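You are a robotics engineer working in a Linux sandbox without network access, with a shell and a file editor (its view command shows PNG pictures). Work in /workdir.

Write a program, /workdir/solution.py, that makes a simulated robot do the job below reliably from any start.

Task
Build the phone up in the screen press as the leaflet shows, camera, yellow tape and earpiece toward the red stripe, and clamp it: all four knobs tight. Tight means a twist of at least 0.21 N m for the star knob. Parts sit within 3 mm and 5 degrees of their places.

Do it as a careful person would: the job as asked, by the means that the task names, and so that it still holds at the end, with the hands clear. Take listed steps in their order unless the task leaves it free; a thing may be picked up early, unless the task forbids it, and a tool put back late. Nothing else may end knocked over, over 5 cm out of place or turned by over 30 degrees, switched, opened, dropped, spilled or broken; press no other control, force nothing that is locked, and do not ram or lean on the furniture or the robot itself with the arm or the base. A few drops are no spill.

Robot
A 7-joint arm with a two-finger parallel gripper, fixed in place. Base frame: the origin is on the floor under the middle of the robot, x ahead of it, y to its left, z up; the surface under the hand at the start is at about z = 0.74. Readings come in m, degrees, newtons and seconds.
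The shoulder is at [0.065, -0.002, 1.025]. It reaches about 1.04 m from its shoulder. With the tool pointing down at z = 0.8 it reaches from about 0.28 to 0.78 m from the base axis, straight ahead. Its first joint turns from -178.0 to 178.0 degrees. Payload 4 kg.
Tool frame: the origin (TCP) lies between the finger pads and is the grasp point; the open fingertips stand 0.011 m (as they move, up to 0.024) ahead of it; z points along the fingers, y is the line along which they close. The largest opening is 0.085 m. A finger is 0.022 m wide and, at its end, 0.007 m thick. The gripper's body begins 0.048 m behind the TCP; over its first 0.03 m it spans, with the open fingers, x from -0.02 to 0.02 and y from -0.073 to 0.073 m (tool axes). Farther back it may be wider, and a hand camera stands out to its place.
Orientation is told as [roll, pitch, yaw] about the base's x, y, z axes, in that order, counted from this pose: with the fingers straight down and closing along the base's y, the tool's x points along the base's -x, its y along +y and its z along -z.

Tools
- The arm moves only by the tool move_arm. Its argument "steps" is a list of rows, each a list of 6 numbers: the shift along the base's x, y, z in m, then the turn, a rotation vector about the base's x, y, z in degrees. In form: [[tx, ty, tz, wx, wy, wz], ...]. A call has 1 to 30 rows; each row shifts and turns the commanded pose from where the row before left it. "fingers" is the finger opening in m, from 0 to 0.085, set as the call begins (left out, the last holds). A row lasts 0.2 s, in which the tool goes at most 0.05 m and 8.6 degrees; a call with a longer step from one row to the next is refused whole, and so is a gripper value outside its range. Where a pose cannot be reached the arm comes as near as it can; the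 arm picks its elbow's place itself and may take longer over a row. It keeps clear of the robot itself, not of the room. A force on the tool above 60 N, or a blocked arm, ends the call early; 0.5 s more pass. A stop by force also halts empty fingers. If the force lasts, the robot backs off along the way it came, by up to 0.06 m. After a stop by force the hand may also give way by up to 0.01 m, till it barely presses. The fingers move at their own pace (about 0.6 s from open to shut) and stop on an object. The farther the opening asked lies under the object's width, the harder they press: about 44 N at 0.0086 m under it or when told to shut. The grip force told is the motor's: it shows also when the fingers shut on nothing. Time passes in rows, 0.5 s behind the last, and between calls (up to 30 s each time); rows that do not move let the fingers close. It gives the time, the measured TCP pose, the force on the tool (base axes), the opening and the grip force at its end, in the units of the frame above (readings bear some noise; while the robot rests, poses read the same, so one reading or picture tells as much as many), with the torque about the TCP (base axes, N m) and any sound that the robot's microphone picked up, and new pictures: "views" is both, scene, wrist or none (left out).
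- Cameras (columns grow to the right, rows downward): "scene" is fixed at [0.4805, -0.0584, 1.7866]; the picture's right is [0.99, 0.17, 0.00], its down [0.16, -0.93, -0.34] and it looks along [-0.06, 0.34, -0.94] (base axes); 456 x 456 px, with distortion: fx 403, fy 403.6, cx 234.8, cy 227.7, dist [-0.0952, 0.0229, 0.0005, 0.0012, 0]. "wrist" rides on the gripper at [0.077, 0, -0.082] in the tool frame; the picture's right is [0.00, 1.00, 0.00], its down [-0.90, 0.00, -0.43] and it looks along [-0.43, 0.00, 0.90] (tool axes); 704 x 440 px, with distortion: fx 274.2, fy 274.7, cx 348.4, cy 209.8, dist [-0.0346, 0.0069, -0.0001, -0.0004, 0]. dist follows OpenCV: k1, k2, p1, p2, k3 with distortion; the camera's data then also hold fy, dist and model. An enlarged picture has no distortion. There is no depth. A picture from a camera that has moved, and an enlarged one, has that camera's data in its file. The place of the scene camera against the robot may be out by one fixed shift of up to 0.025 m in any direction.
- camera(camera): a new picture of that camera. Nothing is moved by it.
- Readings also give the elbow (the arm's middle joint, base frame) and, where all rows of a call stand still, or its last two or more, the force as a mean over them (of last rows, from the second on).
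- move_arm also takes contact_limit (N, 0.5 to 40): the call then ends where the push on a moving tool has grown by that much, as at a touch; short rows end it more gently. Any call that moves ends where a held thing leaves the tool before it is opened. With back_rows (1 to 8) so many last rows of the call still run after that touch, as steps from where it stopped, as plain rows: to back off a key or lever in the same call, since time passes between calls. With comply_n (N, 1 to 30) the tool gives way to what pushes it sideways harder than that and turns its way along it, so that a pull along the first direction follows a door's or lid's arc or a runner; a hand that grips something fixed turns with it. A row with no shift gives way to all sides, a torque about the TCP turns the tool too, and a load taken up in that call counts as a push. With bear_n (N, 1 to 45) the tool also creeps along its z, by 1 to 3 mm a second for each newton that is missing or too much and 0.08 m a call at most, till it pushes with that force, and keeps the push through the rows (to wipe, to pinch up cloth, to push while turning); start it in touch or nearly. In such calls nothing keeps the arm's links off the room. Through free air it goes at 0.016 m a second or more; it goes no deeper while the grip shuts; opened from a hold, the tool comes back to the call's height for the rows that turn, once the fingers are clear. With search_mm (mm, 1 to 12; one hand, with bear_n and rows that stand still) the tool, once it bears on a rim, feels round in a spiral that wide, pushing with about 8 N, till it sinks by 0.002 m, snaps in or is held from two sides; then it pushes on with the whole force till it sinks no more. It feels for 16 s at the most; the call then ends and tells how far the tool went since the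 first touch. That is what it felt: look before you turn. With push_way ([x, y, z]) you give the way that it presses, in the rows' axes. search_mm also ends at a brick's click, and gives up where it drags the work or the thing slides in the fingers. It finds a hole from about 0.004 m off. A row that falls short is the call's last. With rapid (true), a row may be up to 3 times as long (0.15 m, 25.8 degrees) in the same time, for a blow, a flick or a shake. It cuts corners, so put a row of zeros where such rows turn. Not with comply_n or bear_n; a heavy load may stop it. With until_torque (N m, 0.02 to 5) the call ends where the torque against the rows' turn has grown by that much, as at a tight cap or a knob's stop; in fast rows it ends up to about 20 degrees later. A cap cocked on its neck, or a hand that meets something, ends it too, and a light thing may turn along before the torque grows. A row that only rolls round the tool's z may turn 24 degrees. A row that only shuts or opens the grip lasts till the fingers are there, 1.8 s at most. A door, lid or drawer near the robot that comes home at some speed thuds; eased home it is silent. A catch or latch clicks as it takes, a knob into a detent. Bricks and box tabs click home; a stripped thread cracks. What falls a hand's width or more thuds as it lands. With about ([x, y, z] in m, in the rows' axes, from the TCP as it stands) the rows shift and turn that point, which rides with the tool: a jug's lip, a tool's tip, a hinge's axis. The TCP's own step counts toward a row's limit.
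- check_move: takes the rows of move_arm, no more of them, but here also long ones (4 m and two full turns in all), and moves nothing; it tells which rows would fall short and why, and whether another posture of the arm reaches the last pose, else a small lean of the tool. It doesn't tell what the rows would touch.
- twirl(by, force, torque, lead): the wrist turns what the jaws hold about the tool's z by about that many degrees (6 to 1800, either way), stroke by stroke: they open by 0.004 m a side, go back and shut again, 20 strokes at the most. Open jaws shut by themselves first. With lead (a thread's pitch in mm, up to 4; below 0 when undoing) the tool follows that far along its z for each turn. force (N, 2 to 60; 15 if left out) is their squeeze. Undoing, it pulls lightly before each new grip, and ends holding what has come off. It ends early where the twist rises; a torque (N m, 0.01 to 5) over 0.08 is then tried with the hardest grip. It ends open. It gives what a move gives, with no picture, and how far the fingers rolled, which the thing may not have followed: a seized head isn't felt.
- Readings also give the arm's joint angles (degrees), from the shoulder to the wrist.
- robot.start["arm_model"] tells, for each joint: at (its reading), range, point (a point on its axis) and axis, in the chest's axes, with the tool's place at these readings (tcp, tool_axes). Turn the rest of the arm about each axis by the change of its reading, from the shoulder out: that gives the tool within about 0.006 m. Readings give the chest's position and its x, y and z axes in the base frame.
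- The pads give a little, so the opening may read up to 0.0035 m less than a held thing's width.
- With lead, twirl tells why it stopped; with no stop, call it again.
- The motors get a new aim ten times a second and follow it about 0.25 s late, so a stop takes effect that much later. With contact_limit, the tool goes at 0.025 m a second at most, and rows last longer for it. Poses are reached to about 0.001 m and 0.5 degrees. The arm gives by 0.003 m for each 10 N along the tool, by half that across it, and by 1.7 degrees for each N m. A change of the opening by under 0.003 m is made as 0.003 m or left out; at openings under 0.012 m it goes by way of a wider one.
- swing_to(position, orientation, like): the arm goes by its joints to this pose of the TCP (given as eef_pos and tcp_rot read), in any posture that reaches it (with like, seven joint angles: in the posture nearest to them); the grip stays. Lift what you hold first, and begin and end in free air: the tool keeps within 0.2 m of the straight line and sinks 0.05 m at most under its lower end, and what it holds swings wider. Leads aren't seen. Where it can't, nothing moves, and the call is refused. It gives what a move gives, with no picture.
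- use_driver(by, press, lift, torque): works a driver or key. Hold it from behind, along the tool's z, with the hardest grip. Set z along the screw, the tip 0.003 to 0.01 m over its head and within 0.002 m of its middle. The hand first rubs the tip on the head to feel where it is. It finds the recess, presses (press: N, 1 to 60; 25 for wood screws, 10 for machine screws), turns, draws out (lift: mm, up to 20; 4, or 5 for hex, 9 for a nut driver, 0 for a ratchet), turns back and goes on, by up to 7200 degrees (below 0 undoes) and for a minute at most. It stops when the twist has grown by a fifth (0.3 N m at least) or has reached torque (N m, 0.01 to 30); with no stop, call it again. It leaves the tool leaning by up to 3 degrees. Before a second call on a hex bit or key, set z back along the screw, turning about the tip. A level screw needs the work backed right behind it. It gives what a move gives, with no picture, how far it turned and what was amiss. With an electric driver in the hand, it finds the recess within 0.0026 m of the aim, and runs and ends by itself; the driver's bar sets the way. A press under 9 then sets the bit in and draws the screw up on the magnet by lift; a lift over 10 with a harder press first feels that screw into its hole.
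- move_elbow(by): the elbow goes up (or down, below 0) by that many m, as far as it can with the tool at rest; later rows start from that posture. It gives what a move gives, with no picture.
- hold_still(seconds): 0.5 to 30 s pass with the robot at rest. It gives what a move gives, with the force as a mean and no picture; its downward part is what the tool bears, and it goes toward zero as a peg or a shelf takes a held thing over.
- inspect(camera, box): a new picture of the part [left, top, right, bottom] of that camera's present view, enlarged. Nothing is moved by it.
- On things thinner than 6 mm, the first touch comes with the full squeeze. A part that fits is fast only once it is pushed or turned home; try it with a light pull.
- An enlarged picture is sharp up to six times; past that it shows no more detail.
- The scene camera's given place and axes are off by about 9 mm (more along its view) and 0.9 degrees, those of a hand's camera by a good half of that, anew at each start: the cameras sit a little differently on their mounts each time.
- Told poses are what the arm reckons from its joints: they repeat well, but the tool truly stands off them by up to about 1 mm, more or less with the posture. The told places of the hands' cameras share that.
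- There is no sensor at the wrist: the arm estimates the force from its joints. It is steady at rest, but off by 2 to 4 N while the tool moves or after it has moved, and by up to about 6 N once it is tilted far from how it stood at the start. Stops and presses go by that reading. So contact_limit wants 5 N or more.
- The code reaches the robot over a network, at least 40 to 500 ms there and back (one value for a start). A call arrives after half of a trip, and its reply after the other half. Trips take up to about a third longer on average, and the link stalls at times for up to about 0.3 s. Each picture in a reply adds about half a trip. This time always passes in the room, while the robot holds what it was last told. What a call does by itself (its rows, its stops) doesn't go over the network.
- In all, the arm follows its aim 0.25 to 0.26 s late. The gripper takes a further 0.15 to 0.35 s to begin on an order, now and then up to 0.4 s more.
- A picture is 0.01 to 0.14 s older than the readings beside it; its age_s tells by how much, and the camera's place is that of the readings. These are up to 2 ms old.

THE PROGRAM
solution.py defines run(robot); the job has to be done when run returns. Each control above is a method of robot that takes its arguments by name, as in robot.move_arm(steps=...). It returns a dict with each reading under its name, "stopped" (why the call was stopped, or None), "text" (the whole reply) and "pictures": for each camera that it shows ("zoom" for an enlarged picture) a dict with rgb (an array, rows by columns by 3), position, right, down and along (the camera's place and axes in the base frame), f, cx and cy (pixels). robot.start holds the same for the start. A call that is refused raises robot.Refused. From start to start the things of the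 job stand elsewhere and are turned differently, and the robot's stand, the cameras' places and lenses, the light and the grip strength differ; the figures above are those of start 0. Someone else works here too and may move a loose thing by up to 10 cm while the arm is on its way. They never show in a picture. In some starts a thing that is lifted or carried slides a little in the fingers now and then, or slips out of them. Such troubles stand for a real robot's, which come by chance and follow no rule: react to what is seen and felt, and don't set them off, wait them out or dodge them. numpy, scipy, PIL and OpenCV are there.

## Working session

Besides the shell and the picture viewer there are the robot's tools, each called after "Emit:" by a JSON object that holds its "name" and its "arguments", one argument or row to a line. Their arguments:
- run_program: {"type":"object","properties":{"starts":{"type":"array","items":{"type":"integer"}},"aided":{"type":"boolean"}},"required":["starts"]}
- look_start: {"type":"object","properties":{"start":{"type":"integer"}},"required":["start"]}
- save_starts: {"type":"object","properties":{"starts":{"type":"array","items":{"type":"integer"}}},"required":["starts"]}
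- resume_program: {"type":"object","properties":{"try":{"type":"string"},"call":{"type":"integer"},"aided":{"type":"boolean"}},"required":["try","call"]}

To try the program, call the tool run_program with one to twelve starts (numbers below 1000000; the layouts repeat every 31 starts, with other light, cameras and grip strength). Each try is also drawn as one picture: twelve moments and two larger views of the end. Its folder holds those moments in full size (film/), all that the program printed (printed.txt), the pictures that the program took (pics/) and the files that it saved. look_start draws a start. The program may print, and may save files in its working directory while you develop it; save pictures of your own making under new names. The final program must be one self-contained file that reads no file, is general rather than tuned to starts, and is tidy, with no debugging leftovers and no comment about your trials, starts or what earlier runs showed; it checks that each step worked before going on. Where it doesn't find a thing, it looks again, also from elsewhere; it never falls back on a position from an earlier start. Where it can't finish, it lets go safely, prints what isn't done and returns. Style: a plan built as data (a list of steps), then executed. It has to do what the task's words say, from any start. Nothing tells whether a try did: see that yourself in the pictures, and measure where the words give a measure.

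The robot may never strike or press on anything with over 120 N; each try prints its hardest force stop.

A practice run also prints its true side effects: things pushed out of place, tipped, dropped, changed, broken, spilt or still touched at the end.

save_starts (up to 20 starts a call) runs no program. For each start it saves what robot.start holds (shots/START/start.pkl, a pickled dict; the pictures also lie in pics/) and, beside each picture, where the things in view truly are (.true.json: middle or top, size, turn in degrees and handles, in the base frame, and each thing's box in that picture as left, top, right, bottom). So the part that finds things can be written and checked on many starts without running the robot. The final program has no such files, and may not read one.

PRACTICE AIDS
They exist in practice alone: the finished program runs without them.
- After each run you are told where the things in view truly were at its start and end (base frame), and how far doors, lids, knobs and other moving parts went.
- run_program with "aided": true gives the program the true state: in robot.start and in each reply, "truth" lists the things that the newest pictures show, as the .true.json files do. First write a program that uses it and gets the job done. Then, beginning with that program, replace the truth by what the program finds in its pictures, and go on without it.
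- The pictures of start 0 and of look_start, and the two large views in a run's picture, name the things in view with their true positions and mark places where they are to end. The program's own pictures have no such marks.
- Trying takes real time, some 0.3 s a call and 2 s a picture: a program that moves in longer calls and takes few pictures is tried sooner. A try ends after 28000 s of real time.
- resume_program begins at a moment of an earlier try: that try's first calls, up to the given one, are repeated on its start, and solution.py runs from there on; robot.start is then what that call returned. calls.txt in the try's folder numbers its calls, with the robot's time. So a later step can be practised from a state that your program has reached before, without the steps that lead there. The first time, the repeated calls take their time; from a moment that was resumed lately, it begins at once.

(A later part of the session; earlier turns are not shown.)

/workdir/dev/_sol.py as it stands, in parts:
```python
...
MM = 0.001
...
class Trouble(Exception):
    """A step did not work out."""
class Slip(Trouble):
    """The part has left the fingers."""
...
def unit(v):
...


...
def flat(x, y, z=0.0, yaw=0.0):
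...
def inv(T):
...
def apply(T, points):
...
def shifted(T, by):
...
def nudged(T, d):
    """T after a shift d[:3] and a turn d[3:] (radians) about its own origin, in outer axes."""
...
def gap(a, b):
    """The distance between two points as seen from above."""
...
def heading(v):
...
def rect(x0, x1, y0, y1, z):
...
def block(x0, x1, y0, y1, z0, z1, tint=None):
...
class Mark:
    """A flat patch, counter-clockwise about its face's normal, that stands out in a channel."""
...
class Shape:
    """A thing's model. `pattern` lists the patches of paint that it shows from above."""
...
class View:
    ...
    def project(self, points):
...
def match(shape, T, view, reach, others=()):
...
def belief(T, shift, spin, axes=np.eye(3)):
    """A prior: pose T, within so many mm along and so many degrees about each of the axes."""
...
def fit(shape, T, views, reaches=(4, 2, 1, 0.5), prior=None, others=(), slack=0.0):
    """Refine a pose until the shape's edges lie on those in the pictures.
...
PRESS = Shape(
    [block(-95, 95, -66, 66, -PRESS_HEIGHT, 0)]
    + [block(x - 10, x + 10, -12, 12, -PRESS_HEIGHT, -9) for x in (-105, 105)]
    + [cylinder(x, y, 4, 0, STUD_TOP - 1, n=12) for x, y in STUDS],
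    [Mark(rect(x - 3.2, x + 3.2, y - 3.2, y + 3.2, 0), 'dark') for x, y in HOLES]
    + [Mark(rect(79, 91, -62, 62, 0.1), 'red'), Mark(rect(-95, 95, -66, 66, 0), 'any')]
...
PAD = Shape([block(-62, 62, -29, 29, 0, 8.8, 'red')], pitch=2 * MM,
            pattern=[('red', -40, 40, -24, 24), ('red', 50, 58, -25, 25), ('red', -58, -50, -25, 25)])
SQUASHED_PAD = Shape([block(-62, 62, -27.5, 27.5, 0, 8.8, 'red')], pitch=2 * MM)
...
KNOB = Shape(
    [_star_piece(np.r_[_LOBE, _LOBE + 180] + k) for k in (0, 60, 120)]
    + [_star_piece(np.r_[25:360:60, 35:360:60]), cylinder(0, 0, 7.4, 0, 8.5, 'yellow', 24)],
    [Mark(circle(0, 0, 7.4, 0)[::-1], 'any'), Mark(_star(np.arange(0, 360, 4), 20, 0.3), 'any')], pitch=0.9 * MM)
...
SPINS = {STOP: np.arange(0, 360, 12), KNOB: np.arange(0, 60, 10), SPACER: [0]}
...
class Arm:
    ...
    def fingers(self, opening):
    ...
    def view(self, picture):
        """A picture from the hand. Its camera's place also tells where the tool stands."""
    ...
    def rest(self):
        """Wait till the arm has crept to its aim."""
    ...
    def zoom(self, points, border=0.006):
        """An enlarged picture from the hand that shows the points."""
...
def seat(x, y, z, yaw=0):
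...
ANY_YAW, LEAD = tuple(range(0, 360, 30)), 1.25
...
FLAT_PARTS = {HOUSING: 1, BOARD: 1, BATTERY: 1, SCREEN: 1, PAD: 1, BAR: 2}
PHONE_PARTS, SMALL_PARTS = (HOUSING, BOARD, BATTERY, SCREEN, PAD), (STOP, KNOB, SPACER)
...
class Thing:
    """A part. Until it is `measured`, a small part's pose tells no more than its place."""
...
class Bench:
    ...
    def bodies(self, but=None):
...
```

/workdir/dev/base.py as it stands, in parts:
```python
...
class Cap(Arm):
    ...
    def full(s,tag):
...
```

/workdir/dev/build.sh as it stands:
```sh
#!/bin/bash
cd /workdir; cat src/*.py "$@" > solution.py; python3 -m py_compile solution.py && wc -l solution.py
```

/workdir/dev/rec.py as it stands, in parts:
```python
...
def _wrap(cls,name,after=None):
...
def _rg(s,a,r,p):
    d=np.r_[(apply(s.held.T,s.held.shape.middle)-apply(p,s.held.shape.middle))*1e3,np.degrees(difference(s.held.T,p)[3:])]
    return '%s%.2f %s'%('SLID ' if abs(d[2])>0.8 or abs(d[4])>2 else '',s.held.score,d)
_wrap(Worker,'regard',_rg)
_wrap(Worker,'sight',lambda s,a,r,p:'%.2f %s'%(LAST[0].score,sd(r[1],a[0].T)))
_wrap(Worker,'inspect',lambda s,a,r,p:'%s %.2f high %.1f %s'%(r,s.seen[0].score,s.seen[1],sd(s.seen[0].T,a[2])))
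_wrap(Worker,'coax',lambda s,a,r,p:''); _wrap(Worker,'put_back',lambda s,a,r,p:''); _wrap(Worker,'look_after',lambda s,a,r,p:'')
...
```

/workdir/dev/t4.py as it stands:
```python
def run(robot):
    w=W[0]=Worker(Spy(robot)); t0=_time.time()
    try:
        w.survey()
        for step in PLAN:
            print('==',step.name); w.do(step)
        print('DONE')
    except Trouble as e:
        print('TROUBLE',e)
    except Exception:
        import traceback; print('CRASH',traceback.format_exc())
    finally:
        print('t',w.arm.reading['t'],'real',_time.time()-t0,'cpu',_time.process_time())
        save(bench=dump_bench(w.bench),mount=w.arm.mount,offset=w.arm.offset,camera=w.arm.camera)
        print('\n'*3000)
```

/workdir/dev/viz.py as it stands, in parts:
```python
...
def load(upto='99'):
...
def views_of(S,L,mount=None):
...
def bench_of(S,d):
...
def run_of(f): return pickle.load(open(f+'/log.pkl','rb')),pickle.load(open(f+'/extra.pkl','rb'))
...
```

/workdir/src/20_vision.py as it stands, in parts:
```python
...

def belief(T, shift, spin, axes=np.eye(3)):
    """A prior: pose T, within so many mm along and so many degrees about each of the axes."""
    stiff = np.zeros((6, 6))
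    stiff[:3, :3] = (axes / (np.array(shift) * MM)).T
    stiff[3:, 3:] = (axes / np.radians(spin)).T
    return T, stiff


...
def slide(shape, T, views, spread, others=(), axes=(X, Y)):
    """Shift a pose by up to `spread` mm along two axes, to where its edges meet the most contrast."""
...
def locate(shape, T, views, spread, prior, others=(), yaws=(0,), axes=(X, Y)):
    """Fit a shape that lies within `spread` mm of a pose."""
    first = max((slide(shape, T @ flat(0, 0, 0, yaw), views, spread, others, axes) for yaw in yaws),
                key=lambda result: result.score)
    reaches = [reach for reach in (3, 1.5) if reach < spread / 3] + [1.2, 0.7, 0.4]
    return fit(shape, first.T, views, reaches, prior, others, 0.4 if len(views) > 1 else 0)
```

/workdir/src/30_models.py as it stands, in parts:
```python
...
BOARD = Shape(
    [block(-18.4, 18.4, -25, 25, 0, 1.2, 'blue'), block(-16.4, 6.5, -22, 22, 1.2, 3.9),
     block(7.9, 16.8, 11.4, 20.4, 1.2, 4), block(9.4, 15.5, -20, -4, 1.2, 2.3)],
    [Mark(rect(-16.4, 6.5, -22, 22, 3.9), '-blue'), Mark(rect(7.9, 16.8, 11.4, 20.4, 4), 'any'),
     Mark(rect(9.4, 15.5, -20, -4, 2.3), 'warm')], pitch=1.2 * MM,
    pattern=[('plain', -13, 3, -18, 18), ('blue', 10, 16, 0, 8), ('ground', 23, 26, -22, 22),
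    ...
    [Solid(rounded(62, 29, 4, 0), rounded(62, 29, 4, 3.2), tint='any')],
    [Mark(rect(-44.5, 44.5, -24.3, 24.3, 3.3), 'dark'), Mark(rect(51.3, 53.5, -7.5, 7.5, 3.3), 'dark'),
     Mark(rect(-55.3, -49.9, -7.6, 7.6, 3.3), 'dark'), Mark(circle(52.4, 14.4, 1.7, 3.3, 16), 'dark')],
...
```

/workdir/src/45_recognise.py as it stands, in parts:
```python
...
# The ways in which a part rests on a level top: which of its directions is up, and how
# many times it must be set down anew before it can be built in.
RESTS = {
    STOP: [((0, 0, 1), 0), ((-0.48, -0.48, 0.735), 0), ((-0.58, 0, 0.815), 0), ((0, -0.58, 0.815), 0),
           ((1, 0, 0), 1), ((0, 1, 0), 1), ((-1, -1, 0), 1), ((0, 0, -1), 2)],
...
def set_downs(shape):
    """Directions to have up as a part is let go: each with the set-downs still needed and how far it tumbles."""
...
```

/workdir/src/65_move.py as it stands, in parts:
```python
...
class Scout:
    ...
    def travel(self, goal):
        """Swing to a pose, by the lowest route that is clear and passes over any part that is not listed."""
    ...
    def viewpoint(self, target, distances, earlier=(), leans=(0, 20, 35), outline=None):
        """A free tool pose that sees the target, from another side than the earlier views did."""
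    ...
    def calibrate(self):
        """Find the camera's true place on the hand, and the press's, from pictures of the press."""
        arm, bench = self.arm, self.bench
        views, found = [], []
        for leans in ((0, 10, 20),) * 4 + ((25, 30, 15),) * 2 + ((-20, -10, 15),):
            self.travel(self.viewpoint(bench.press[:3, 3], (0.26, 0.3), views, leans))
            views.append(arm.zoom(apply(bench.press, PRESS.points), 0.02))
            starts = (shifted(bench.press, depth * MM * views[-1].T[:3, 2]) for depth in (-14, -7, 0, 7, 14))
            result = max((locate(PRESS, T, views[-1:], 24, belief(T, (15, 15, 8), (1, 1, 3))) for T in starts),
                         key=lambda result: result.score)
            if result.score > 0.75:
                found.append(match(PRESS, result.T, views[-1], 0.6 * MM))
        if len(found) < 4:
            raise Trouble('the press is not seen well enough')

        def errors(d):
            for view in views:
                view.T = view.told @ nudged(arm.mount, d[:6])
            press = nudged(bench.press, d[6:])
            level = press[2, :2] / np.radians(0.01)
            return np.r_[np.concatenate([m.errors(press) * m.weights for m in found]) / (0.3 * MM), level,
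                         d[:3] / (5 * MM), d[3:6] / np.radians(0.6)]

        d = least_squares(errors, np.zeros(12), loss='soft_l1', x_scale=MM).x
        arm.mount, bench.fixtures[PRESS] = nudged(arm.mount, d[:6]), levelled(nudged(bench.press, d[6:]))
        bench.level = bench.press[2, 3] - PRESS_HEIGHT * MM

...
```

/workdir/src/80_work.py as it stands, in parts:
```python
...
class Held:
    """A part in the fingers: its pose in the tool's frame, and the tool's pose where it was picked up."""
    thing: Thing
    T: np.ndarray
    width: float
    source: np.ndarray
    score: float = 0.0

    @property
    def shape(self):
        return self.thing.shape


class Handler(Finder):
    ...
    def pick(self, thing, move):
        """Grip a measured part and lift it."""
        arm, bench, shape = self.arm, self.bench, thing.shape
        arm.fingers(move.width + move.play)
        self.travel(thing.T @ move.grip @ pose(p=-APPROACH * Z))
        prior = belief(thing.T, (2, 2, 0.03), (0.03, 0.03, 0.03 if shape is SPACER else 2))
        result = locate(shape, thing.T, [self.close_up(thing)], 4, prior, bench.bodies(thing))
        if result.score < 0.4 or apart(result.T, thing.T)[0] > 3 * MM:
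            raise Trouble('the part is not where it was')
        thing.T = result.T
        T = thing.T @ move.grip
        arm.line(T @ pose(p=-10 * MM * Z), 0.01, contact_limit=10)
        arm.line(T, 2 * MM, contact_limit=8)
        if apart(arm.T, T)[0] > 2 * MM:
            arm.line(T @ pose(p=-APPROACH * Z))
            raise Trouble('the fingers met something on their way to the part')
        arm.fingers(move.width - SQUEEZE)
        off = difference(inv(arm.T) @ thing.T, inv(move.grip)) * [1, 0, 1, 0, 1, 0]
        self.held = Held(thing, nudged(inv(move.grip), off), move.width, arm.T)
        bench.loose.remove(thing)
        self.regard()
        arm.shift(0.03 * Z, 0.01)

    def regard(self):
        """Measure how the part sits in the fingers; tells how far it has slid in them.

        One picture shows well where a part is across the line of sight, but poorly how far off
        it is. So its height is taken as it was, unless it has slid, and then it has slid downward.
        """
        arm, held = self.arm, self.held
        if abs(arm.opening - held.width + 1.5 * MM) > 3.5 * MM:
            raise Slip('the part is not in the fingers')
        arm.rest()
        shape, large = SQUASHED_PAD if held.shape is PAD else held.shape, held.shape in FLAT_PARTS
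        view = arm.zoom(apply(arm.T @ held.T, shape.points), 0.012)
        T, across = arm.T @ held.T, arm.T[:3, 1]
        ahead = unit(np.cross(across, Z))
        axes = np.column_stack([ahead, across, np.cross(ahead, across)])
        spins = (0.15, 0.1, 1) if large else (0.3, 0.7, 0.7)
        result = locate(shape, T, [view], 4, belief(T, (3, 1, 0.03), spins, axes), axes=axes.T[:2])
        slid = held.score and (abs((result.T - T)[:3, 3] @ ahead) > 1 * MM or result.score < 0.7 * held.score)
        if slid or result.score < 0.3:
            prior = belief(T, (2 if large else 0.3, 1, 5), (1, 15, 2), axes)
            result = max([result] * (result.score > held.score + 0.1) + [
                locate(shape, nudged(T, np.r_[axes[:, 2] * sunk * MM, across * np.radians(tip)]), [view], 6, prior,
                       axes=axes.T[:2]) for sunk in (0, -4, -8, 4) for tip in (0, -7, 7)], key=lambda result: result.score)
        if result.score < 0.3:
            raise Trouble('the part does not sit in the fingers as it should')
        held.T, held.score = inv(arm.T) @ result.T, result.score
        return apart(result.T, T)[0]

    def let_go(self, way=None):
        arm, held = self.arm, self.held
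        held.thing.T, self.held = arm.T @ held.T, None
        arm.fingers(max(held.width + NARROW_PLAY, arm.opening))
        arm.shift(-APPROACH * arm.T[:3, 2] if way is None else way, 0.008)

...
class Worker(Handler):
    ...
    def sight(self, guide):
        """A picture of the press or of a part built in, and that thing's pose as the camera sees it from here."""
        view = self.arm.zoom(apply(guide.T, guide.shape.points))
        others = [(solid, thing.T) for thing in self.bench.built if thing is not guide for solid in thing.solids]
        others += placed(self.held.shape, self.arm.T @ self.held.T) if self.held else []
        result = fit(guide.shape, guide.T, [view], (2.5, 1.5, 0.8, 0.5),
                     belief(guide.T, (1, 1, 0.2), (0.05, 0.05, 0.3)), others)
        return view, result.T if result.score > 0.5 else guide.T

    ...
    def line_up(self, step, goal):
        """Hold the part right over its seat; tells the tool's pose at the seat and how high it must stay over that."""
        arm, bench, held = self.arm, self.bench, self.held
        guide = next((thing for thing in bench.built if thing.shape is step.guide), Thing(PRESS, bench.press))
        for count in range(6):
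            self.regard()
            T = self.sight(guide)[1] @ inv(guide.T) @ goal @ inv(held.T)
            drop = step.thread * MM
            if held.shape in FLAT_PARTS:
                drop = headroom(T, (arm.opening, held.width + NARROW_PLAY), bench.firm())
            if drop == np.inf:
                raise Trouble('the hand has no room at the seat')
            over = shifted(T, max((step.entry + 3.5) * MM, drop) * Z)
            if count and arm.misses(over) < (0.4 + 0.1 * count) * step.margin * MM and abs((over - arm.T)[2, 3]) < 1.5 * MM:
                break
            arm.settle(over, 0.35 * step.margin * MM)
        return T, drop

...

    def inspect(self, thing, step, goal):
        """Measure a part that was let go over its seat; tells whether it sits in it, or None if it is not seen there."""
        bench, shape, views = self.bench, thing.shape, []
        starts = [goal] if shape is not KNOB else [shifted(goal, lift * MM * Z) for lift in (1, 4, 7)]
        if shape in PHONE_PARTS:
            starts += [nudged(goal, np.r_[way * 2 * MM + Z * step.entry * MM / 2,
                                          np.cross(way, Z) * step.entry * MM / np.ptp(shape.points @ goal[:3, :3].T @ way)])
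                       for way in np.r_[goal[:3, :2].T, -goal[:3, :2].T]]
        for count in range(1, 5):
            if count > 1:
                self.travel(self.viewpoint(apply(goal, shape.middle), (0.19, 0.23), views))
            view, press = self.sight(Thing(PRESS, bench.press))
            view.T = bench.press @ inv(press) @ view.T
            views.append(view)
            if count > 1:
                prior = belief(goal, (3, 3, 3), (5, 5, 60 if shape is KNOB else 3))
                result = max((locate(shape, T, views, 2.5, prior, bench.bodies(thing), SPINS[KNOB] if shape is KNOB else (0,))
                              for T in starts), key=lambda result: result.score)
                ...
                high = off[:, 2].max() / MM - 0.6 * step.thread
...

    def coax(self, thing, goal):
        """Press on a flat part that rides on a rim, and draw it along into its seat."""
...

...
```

View /workdir/dev/m.png

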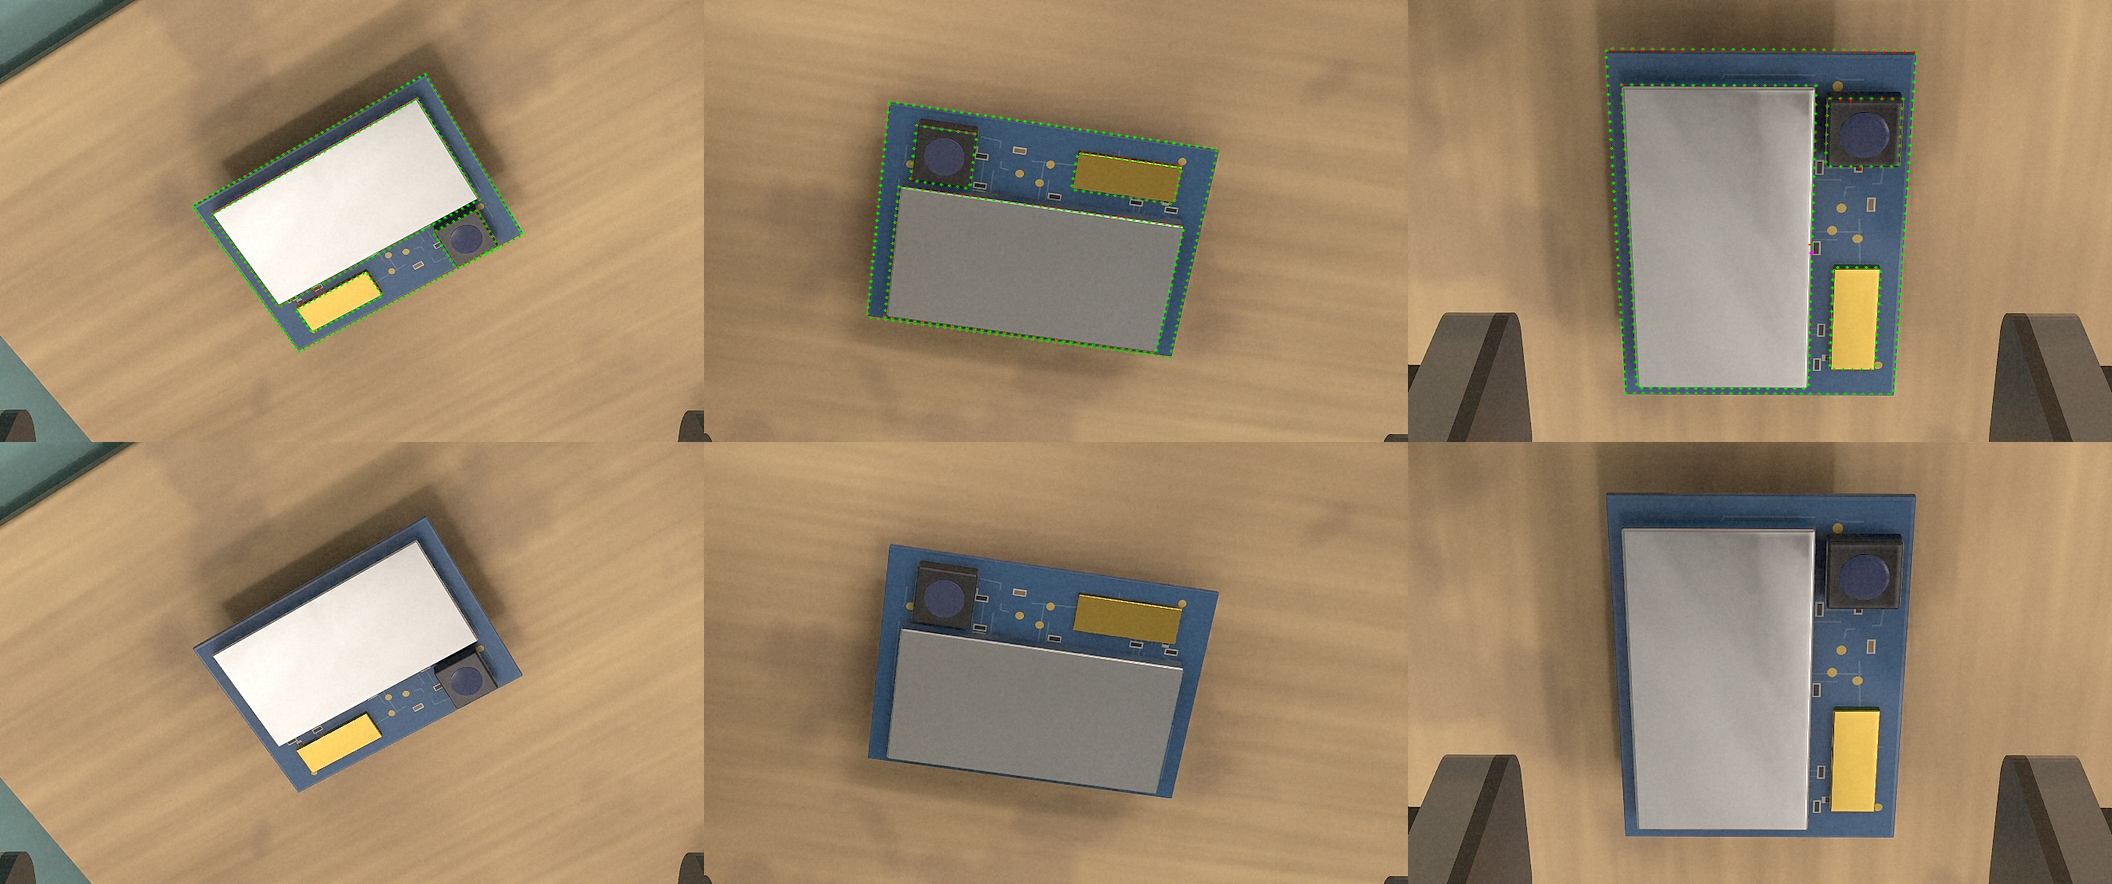

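```bash
cd /workdir; cat > dev/r4.py <<'E'
import sys; sys.path.insert(0,'dev')
from viz import *
from scipy.optimize import least_squares
S=load('89'); np.set_printoptions(suppress=True,precision=2,linewidth=170); ims=[]
name=sys.argv[1]; SH=getattr(S,name)
data=[]
for r in sorted(glob.glob('runs/02[2-9]*')+glob.glob('runs/03*')):
    try: L,E=run_of(r)
    except Exception: continue
    ks=[k for k,l in enumerate(L) if l['tag']=='pick' and k+1<len(L) and L[k+1]['held'] and L[k+1]['held'][0]==name]
    for k in ks[:1]:
        b=bench_of(S,L[k]['bench']); th=min([t for t in b.loose if t.shape is SH],key=lambda t:S.gap(t.middle,L[k]['T'][:3,3]))
        vs=views_of(S,L[k-2:k+1]); oth=b.bodies(th)
        f=S.fit(th.shape,th.T,vs,(1.2,.7,.4),S.belief(th.T,(3,3,3),(5,5,3)),oth,0.4)
        print(r,'%.2f'%f.score,(f.T-th.T)[:3,3]*1e3)
        data.append((vs,th.T,f.T,oth))
feats=[m for m in SH.marks]
if name=='BOARD': feats=[S.Mark(S.rect(-18.4,18.4,-25,25,1.2),'blue')]+feats
for m in feats:
    if len(m.ring)!=4: continue
    out=[]
    for vs,T0,T1,oth in data:
        dz=(T1-T0)[2,3]*1e3
        p=np.r_[m.ring[0,0],m.ring[1,0],m.ring[0,1],m.ring[2,1],m.ring[0,2]]*1e3; p[4]+=dz
        T=S.flat(*T1[:2,3],T0[2,3],S.heading(T1[:3,0]))
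        for reach in (.7,.5,.4):
            ring=S.rect(*p); sh=S.Shape([S.block(-1,1,-1,1,-9,-8)],[S.Mark(ring,m.tint)],pitch=.0005)
            ms=[S.match(sh,T,v,reach*1e-3,oth) for v in vs]
            uv=[(mm.points[:,:2]*1e3-p[[0,2]])/(p[[1,3]]-p[[0,2]]) for mm in ms]
            def err(q):
                e=[]
                for mm,u in zip(ms,uv):
                    P=np.c_[q[[0,2]]+u*(q[[1,3]]-q[[0,2]]),np.full(len(u),q[4])]*1e-3
                    e.append(((mm.view.project(S.apply(T,P))*mm.normals).sum(1)-mm.lines)/mm.scale*mm.weights*1e4)
                return np.concatenate(e)
            p=least_squares(err,p,loss='soft_l1').x
        out.append(p)
    print(np.r_[m.ring[0,0],m.ring[1,0],m.ring[0,1],m.ring[2,1],m.ring[0,2]]*1e3,'->',np.median(out,0),'+-',np.std(out,0))
E
python3 dev/r4.py BOARD; python3 dev/r4.py BATTERY;  python3 dev/r4.py HOUSING; python3 dev/r4.py SCREEN
```

```text
runs/023_start2 0.84 [-0.08  0.19  0.85]
runs/027_start0 0.87 [0.2  0.01 0.77]
runs/027_start1 0.82 [0.2  0.22 0.99]
runs/027_start2 0.84 [-0.02  0.19  0.66]
runs/030_start9 0.94 [0.1  0.04 1.29]
[-18.4  18.4 -25.   25.    1.2] -> [-18.58  18.46 -25.23  25.19   1.55] +- [0.05 0.06 0.05 0.1  0.16]
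[-16.4   6.5 -22.   22.    3.9] -> [-16.58   6.63 -22.18  22.03   4.4 ] +- [0.03 0.05 0.04 0.09 0.19]
[ 7.9 16.8 11.4 20.4  4. ] -> [ 8.01 16.74 11.48 20.25  4.84] +- [0.06 0.15 0.17 0.04 0.23]
[  9.4  15.5 -20.   -4.    2.3] -> [  9.27  15.68 -20.23  -3.84   2.91] +- [0.05 0.02 0.03 0.2  0.18]
runs/022_start1 0.80 [0.23 0.04 0.34]
runs/022_start13 0.83 [ 0.19 -0.06  0.2 ]
runs/022_start2 0.83 [ 0.02 -0.03 -0.39]
runs/023_start2 0.78 [-0.26 -0.12 -0.52]
runs/027_start1 0.83 [ 0.16 -0.18  0.02]
runs/027_start2 0.88 [ 0.04  0.11 -0.45]
[-26.3  19.1 -23.1  23.1   4.6] -> [-26.3   19.04 -22.99  23.02   4.95] +- [0.1  0.13 0.04 0.09 0.38]
[ 19.1  27.9 -24.5  24.5   4.6] -> [ 19.12  27.74 -24.25  24.29   4.91] +- [0.12 0.12 0.58 0.11 1.56]
runs/022_start1 0.92 [0.11 0.09 0.26]
runs/022_start13 0.93 [ 0.02 -0.05  0.5 ]
runs/022_start2 0.74 [0.04 0.03 0.13]
runs/023_start2 0.68 [-0.04 -0.12  0.21]
runs/027_start0 0.95 [-0.12 -0.04  0.4 ]
runs/027_start1 0.94 [-0.01 -0.03  0.12]
runs/027_start2 0.77 [-0.19 -0.03  0.55]
runs/030_start9 0.96 [-0.08  0.11  0.71]
[-58.8  58.8 -25.8  25.8   8. ] -> [-58.59  58.67 -25.69  25.71   8.41] +- [0.16 0.2  0.13 0.17 0.32]
[-30.05 -21.85 -20.    20.     2.2 ] -> [-30.11 -21.69 -20.19  20.17   2.65] +- [0.12 0.11 0.1  0.08 0.34]
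[ -4.05   4.15 -20.    20.     2.2 ] -> [ -4.18   4.21 -20.17  20.15   2.76] +- [0.13 0.14 0.09 0.08 0.34]
[-57.8 -43.7 -23.1  23.1   7.1] -> [-57.94 -43.62 -23.17  23.18   7.43] +- [0.12 0.06 0.08 0.08 0.33]
runs/022_start1 0.93 [0.12 0.04 0.04]
runs/022_start13 0.97 [ 0.07 -0.03  0.05]
runs/022_start2 0.72 [ 0.09 -0.06  0.1 ]
runs/023_start2 0.91 [ 0.04 -0.1  -0.3 ]
[-44.5  44.5 -24.3  24.3   3.3] -> [-44.26  43.98 -24.03  24.05   3.79] +- [0.13 0.11 0.07 0.16 0.1 ]
[51.3 53.5 -7.5  7.5  3.3] -> [50.85 52.97 -7.33  7.43  3.92] +- [0.18 0.23 0.07 0.11 0.29]
[-55.3 -49.9  -7.6   7.6   3.3] -> [-55.19 -49.78  -7.56   7.58   3.81] +- [0.06 0.03 0.09 0.13 0.17]
```

```bash
cd /workdir; for r in runs/030_*; do echo $r; grep -v '^$' $r/printed.txt | grep -E 'examine_small|choose|inspect|^[a-zA-Z=]' | cut -c1-150 | head -24; done
```

```text
runs/030_start2
== corner stops
 examine_small #49 p16 STOP True [510.3 178.4 756.9] yaw 42.7 tilt 0.0
 choose #49 p16 w21+12 0>0 seat
CRASH Traceback (most recent call last):
TypeError: can't multiply sequence by non-int of type 'numpy.bool'
t 148.9 real 75.37057209014893 cpu 16.635642268
runs/030_start4
== corner stops
 examine_small #49 p16 STOP True [583.4 320.8 750.2] yaw 3.8 tilt 0.0
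 choose #49 p16 w21+12 0>0 seat
 inspect #86 p25 True 0.84 high 0.1 [ 0.04  0.22 -0.08] [0.7 0.4 0.6]
 examine_small #96 p30 STOP True [356.6 271.8 746.7] yaw -57.5 tilt 90.0
 choose #96 p30 w21+12 40>47 down [537.8 126.1 764.5] yaw -118.6 tilt 21.1
 examine_small #129 p36 STOP True [539.2 122.  757.6] yaw -97.4 tilt 35.4
 choose #129 p36 w21+12 20>15 seat
 inspect #168 p45 True 0.88 high 0.4 [-0.06  0.12  0.05] [1.  0.6 0.2]
 examine_small #181 p50 STOP True [756.6 -38.6 749.7] yaw -66.4 tilt 42.7
 choose #181 p50 w30+12 2>2 down [680.1  34.  758.2] yaw 36.2 tilt 46.1
corner stops: the part slipped out of the fingers
 examine_small #209 p56 STOP True [668.3  23.2 754.8] yaw 20.4 tilt 90.0
 choose #209 p56 w21+12 45>43 down [616.6  45.6 763.4] yaw -107.0 tilt 21.1
 examine_small #242 p62 STOP True [619.8  42.6 757.6] yaw -105.3 tilt 35.4
 choose #242 p62 w30+6 25>20 seat
CRASH Traceback (most recent call last):
TypeError: can't multiply sequence by non-int of type 'numpy.bool'
t 456.0 real 193.39478611946106 cpu 31.246893313
runs/030_start5
== corner stops
 examine_small #49 p16 STOP True [537.7 332.1 748.7] yaw 37.3 tilt 42.7
 choose #49 p16 w21+6 29>2 down [585.4  76.2 757. ] yaw 102.5 tilt 28.7
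 examine_small #79 p22 STOP True [585.1  76.9 756.6] yaw 101.5 tilt 35.4
 choose #79 p22 w21+12 30>5 seat
 inspect #118 p31 True 0.85 high 0.5 [-0.13  0.4   0.37] [ 0.3  0.2 -0.3]
 examine_small #126 p34 STOP True [304.4 264.6 753.2] yaw -160.7 tilt 180.0
 choose #126 p34 w21+12 30>48 down [575.3  80.4 765. ] yaw -16.1 tilt 101.7
CRASH Traceback (most recent call last):
TypeError: can't multiply sequence by non-int of type 'numpy.bool'
t 288.0 real 120.95826458930969 cpu 21.70302752
runs/030_start6
== corner stops
 examine_small #49 p16 STOP True [715.4  14.7 749.7] yaw -151.0 tilt 0.0
 choose #49 p16 w21+12 0>0 seat
CRASH Traceback (most recent call last):
TypeError: can't multiply sequence by non-int of type 'numpy.bool'
t 171.2 real 71.72005200386047 cpu 15.728663819
runs/030_start8
== corner stops
 examine_small #52 p17 STOP True [673.5 174.7 757.2] yaw 120.3 tilt 0.0
 choose #52 p17 w21+12 0>0 seat
 inspect #90 p26 True 0.89 high 0.8 [-0.58  0.34  0.24] [ 2.  -0.3 -1. ]
 examine_small #97 p29 STOP True [763.2  91.9 749.2] yaw -67.3 tilt 0.0
 choose #97 p29 w21+12 0>0 seat
 inspect #135 p38 True 0.86 high 0.8 [-0.26 -0.39  0.38] [ 0.9  2.  -0.5]
 examine_small #142 p41 STOP True [625.4 -37.  749.2] yaw 23.9 tilt 0.0
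 choose #142 p41 w21+12 0>0 seat
CRASH Traceback (most recent call last):
TypeError: can't multiply sequence by non-int of type 'numpy.bool'
t 277.6 real 125.68432903289795 cpu 22.466759497
runs/030_start9
== corner stops
 examine_small #46 p15 STOP True [588.8 358.6 750.7] yaw -88.9 tilt 0.0
 choose #46 p15 w21+12 0>0 seat
 inspect #83 p24 True 0.95 high 0.5 [-0.57  0.01  0.12] [-1.1  2.3  0.2]
 examine_small #91 p27 STOP True [666.  426.3 750.7] yaw 166.7 tilt 0.0
 choose #91 p27 w21+12 5>5 seat
 inspect #129 p36 True 0.95 high 0.3 [-0.29 -0.11 -0.03] [ 0.4  1.6 -0.1]
 examine_small #136 p39 STOP True [660.  152.7 758.8] yaw -156.7 tilt 0.0
 choose #136 p39 w21+12 0>0 seat
 inspect #176 p48 True 0.94 high 0.6 [-0.18 -0.45  0.22] [-0.7  2.4  0.3]
 examine_small #183 p51 STOP True [875.5 189.8 750.2] yaw 96.3 tilt 42.7
 choose #183 p51 w30+12 28>13 down [606.2 182.8 758.9] yaw 159.0 tilt 19.1
 examine_small #213 p57 STOP True [602.7 181.9 758.3] yaw 149.3 tilt 42.7
 choose #213 p57 w21+6 29>8 down [603.4 186.  758.7] yaw -167.2 tilt 37.2
 examine_small #243 p63 STOP True [598.8 185.1 758.3] yaw -165.3 tilt 42.7
 choose #243 p63 w21+6 29>2 down [606.  177.4 758.5] yaw 112.2 tilt 28.7
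 examine_small #281 p71 STOP True [605.3 178.  758.1] yaw 112.2 tilt 35.4
 choose #281 p71 w30+6 27>15 seat
 inspect #320 p80 True 0.90 high 0.2 [ 0.02  0.   -0.05] [0.4 1.6 1.4]
== housing
 choose #327 p83 w58+12 0>0 seat
 inspect #367 p93 True 0.96 high 0.7 [ 0.67 -0.4   0.62] [-0.2 -0.  -0.1]
== logic board
 choose #374 p96 w37+12 0>0 seat
```

```bash
cd /workdir; python3 - <<'E'
import re
def sub(f,a,b):
    s=open(f).read(); assert s.count(a)==1,(f,a,s.count(a)); open(f,'w').write(s.replace(a,b))
sub('src/45_recognise.py',"STOP: [((0, 0, 1), 0), ((-0.48, -0.48, 0.735), 0), ((-0.58, 0, 0.815), 0), ((0, -0.58, 0.815), 0),","STOP: [((0, 0, 1), 0), ((-0.48, -0.48, 0.735), 0.5), ((-0.58, 0, 0.815), 0.1), ((0, -0.58, 0.815), 0.1),")
sub('src/45_recognise.py',"# many times it must be set down anew before it can be built in.","# many times, as a rule, it must be set down anew before it can be built in.")
sub('src/30_models.py','''    [block(-18.4, 18.4, -25, 25, 0, 1.2, 'blue'), block(-16.4, 6.5, -22, 22, 1.2, 3.9),
     block(7.9, 16.8, 11.4, 20.4, 1.2, 4), block(9.4, 15.5, -20, -4, 1.2, 2.3)],
    [Mark(rect(-16.4, 6.5, -22, 22, 3.9), '-blue'), Mark(rect(7.9, 16.8, 11.4, 20.4, 4), 'any'),
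     Mark(rect(9.4, 15.5, -20, -4, 2.3), 'warm')], pitch=1.2 * MM,''','''    [block(-18.5, 18.5, -25.1, 25.1, 0.2, 1.3, 'blue'), block(-16.5, 6.6, -22.1, 22.1, 1.3, 4.1),
     block(8, 16.8, 11.5, 20.3, 1.3, 4.4), block(9.3, 15.7, -20.2, -3.9, 1.3, 2.6)],
    [Mark(rect(-16.5, 6.6, -22.1, 22.1, 4.1), '-blue'), Mark(rect(8, 16.8, 11.5, 20.3, 4.4), 'any'),
     Mark(rect(9.3, 15.7, -20.2, -3.9, 2.6), 'warm')], pitch=1.2 * MM,''')
sub('src/30_models.py',"[Mark(rect(-44.5, 44.5, -24.3, 24.3, 3.3), 'dark'), Mark(rect(51.3, 53.5, -7.5, 7.5, 3.3), 'dark'),","[Mark(rect(-44.3, 44.1, -24.1, 24.1, 3.3), 'dark'), Mark(rect(50.9, 53.1, -7.4, 7.4, 3.3), 'dark'),")
E
python3 - <<'E'
import sys; sys.path.insert(0,'/workdir/dev')
from viz import *
S=load('89')
from collections import Counter
sd=S.set_downs(S.STOP); print(Counter(c for a,c,t in sd))
for a,c,t in sd:
    if c<0.6: print(np.round(a,2),c,round(t))
E
```

```text
Counter({np.float64(1.0): 296, np.float64(2.0): 168, np.float64(0.5): 33, np.float64(0.1): 5})
[0. 0. 1.] 0.5 44
[-0.07 -0.03  1.  ] 0.5 40
[-0.13 -0.14  0.98] 0.5 33
[-0.11 -0.24  0.96] 0.5 31
[-0.26  0.09  0.96] 0.5 21
[-0.02 -0.31  0.95] 0.5 33
[-0.33 -0.01  0.94] 0.5 16
[ 0.1  -0.35  0.93] 0.5 16
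[-0.34 -0.14  0.93] 0.5 26
[-0.31 -0.27  0.91] 0.5 21
[-0.21 -0.39  0.9 ] 0.5 20
[-0.41  0.18  0.89] 0.1 15
[-0.07 -0.47  0.88] 0.5 27
[-0.48  0.03  0.88] 0.5 7
[ 0.1  -0.49  0.86] 0.5 9
[-0.49 -0.15  0.86] 0.5 22
[-0.43 -0.32  0.84] 0.5 13
[-0.31 -0.47  0.83] 0.5 13
[-0.13 -0.57  0.81] 0.5 22
[-0.58  0.08  0.81] 0.5 5
[ 0.07 -0.6   0.8 ] 0.5 5
[-0.6  -0.13  0.79] 0.5 23
[-0.53 -0.33  0.78] 0.5 10
[-0.4  -0.51  0.76] 0.5 6
[-0.2  -0.64  0.74] 0.5 18
[-0.65  0.15  0.74] 0.5 11
[ 0.03 -0.68  0.73] 0.5 8
[-0.68 -0.09  0.72] 0.5 26
[ 0.27 -0.65  0.71] 0.1 17
[-0.63 -0.32  0.71] 0.5 12
[-0.49 -0.53  0.69] 0.5 3
[-0.28 -0.68  0.68] 0.5 17
[-0.71  0.22  0.67] 0.1 17
[-0.03 -0.75  0.66] 0.5 12
[-0.75 -0.03  0.66] 0.5 14
[ 0.23 -0.73  0.64] 0.1 19
[-0.74  0.3   0.6 ] 0.1 23
[-0.81  0.03  0.59] 0.5 18
```

```bash
cd /workdir; python3 - <<'E'
def sub(f,a,b):
    s=open(f).read(); assert s.count(a)==1,(f,a,s.count(a)); open(f,'w').write(s.replace(a,b))
f='src/80_work.py'
s=open(f).read()
a=s.index('    def regard(self):'); b=s.index('    def let_go(')
s=s[:a]+'''    def regard(self, fresh=False):
        """Measure how the part sits in the fingers.

        One picture shows well where a part is across the line of sight, but poorly how far off
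        it is. So its height is taken as it was, unless it has slid, and then it has slid downward.
        """
        arm, held = self.arm, self.held
        if abs(arm.opening - held.width + 1.5 * MM) > 3.5 * MM:
            raise Slip('the part is not in the fingers')
        arm.rest()
        shape, large = SQUASHED_PAD if held.shape is PAD else held.shape, held.shape in FLAT_PARTS
        views, others = [arm.zoom(apply(arm.T @ held.T, shape.points), 0.012)], self.bench.bodies()
        T, across = arm.T @ held.T, arm.T[:3, 1]
        ahead = unit(np.cross(across, Z))
        axes = np.column_stack([ahead, across, np.cross(ahead, across)])
        prior = belief(T, (3, 1, 0.03), (0.15, 0.1, 1) if large else (0.3, 0.7, 0.7), axes)
        result = locate(shape, T, views, 4, prior, others, axes=axes.T[:2])
        moved = not fresh and abs((result.T - T)[:3, 3] @ ahead) > 1 * MM
        if moved or result.score < 0.6:
            prior = belief(T, (2 if large else 0.3, 1, 5), (1, 15, 2), axes)
            starts = [nudged(T, np.r_[axes[:, 2] * sunk * MM, across * np.radians(tip)])
                      for sunk in (0, -4, -8, 4) for tip in (0, -7, 7)]
            slid = best_of(locate(shape, start, views, 6, prior, others, axes=axes.T[:2]) for start in starts)
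            if slid.score > result.score + (-0.1 if moved else 0.15):
                result = slid
        if result.score < 0.3:
            raise Trouble('the part does not sit in the fingers as it should')
        held.T = inv(arm.T) @ result.T
        return result

'''+s[b:]
s=s.replace("    source: np.ndarray\n    score: float = 0.0\n","    source: np.ndarray\n")
s=s.replace("        bench.loose.remove(thing)\n        self.regard()\n","        bench.loose.remove(thing)\n        self.regard(True)\n")
a=s.index('    def inspect(self'); b=s.index('    def coax(')
s=s[:a]+'''    def measure(self, thing, step, goal, views):
        """The fit of a part that was let go over its seat. A flat part may ride on a rim."""
        shape = thing.shape
        starts = [goal] if shape is not KNOB else [shifted(goal, lift * MM * Z) for lift in (1, 4, 7)]
        for way in np.r_[goal[:3, :2].T, -goal[:3, :2].T] if shape in PHONE_PARTS else ():
            slope = step.entry * MM / np.ptp(apply(goal, shape.points) @ way)
            starts.append(nudged(goal, np.r_[way * 2 * MM + Z * step.entry * MM / 2, np.cross(way, Z) * slope]))
        prior = belief(goal, (3, 3, 3), (5, 5, 60 if shape is KNOB else 3))
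        return best_of(locate(shape, T, views, 2.5, prior, self.bench.bodies(thing), SPINS[KNOB] if shape is KNOB else (0,))
                       for T in starts)

    def inspect(self, thing, step, goal):
        """Look at a part from a few sides; tells whether it sits in its seat, or None if it is not seen there."""
        bench, shape, views = self.bench, thing.shape, []
        for count in range(1, 5):
            if count > 1:
                self.travel(self.viewpoint(apply(goal, shape.middle), (0.19, 0.23), views))
            press = self.sight(Thing(PRESS, bench.press))
            views.append(self.arm.zoom(apply(goal, shape.points), 0.012))
            views[-1].T = bench.press @ inv(press) @ views[-1].T
            if count > 1:
                result = self.measure(thing, step, goal, views)
                aimed = goal @ flat(0, 0, 0, heading((inv(goal) @ result.T)[:3, 0]) if step.yaws is ANY_YAW else 0)
                off = (apply(result.T, shape.points) - apply(aimed, shape.points)) / MM
                if result.score > 0.5 and np.hypot(*off.T[:2]).max() < 3 and off[:, 2].max() < 2.2 + 0.6 * step.thread:
                    thing.T = shifted(aimed, (result.T - goal)[:3, 3] * [1, 1, shape is KNOB])
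                    return True
                if result.score > 0.5 and count > 2:
                    thing.T = result.T
                    return False

'''+s[b:]
s=s.replace('''"""A picture of the press or of a part built in, and that thing's pose as the camera sees it from here."""''','''"""The pose of the press or of a part built in, as the camera sees it from here."""''')
s=s.replace("return view, result.T if result.score > 0.5 else guide.T","return result.T if result.score > 0.5 else guide.T").replace("self.sight(guide)[1]","self.sight(guide)")
open(f,'w').write(s)
sub('src/20_vision.py','''def belief(''','''def best_of(fits):
    return max(fits, key=lambda result: result.score)


def belief(''')
sub('src/20_vision.py','''    first = max((slide(shape, T @ flat(0, 0, 0, yaw), views, spread, others, axes) for yaw in yaws),
                key=lambda result: result.score)
''','''    first = best_of(slide(shape, T @ flat(0, 0, 0, yaw), views, spread, others, axes) for yaw in yaws)
''')
sub('src/65_move.py','''            result = max((locate(PRESS, T, views[-1:], 24, belief(T, (15, 15, 8), (1, 1, 3))) for T in starts),
                         key=lambda result: result.score)
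''','''            result = best_of(locate(PRESS, T, views[-1:], 24, belief(T, (15, 15, 8), (1, 1, 3))) for T in starts)
''')
sub('dev/rec.py',"s.held.score,d)","r.score,d)")
sub('dev/rec.py',"sd(r[1],a[0].T)","sd(r,a[0].T)")
sub('dev/rec.py','''_wrap(Worker,'inspect',lambda s,a,r,p:'%s %.2f high %.1f %s'%(r,s.seen[0].score,s.seen[1],sd(s.seen[0].T,a[2])))''','''_wrap(Worker,'measure',lambda s,a,r,p:'%.2f high %.1f %s'%(r.score,(apply(r.T,a[0].shape.points)[:,2]-apply(a[2],a[0].shape.points)[:,2]).max()*1e3,sd(r.T,a[2])))
_wrap(Worker,'inspect',lambda s,a,r,p:'%s'%r)''')
E
cat > dev/dg.sh <<'E'
#!/bin/bash
for r in /workdir/runs/$1*; do echo "## $(basename $r)"; grep -v '^$' $r/printed.txt | grep -E "${2:-^[a-zA-Z]|^=|SLID|inspect .*(False|None)|coax|look_after|put_back|REFUSED}" | cut -c1-${3:-170}; done
E
chmod +x dev/dg.sh; dev/build.sh dev/rec.py dev/t4.py
```

```text
2210 solution.py
```

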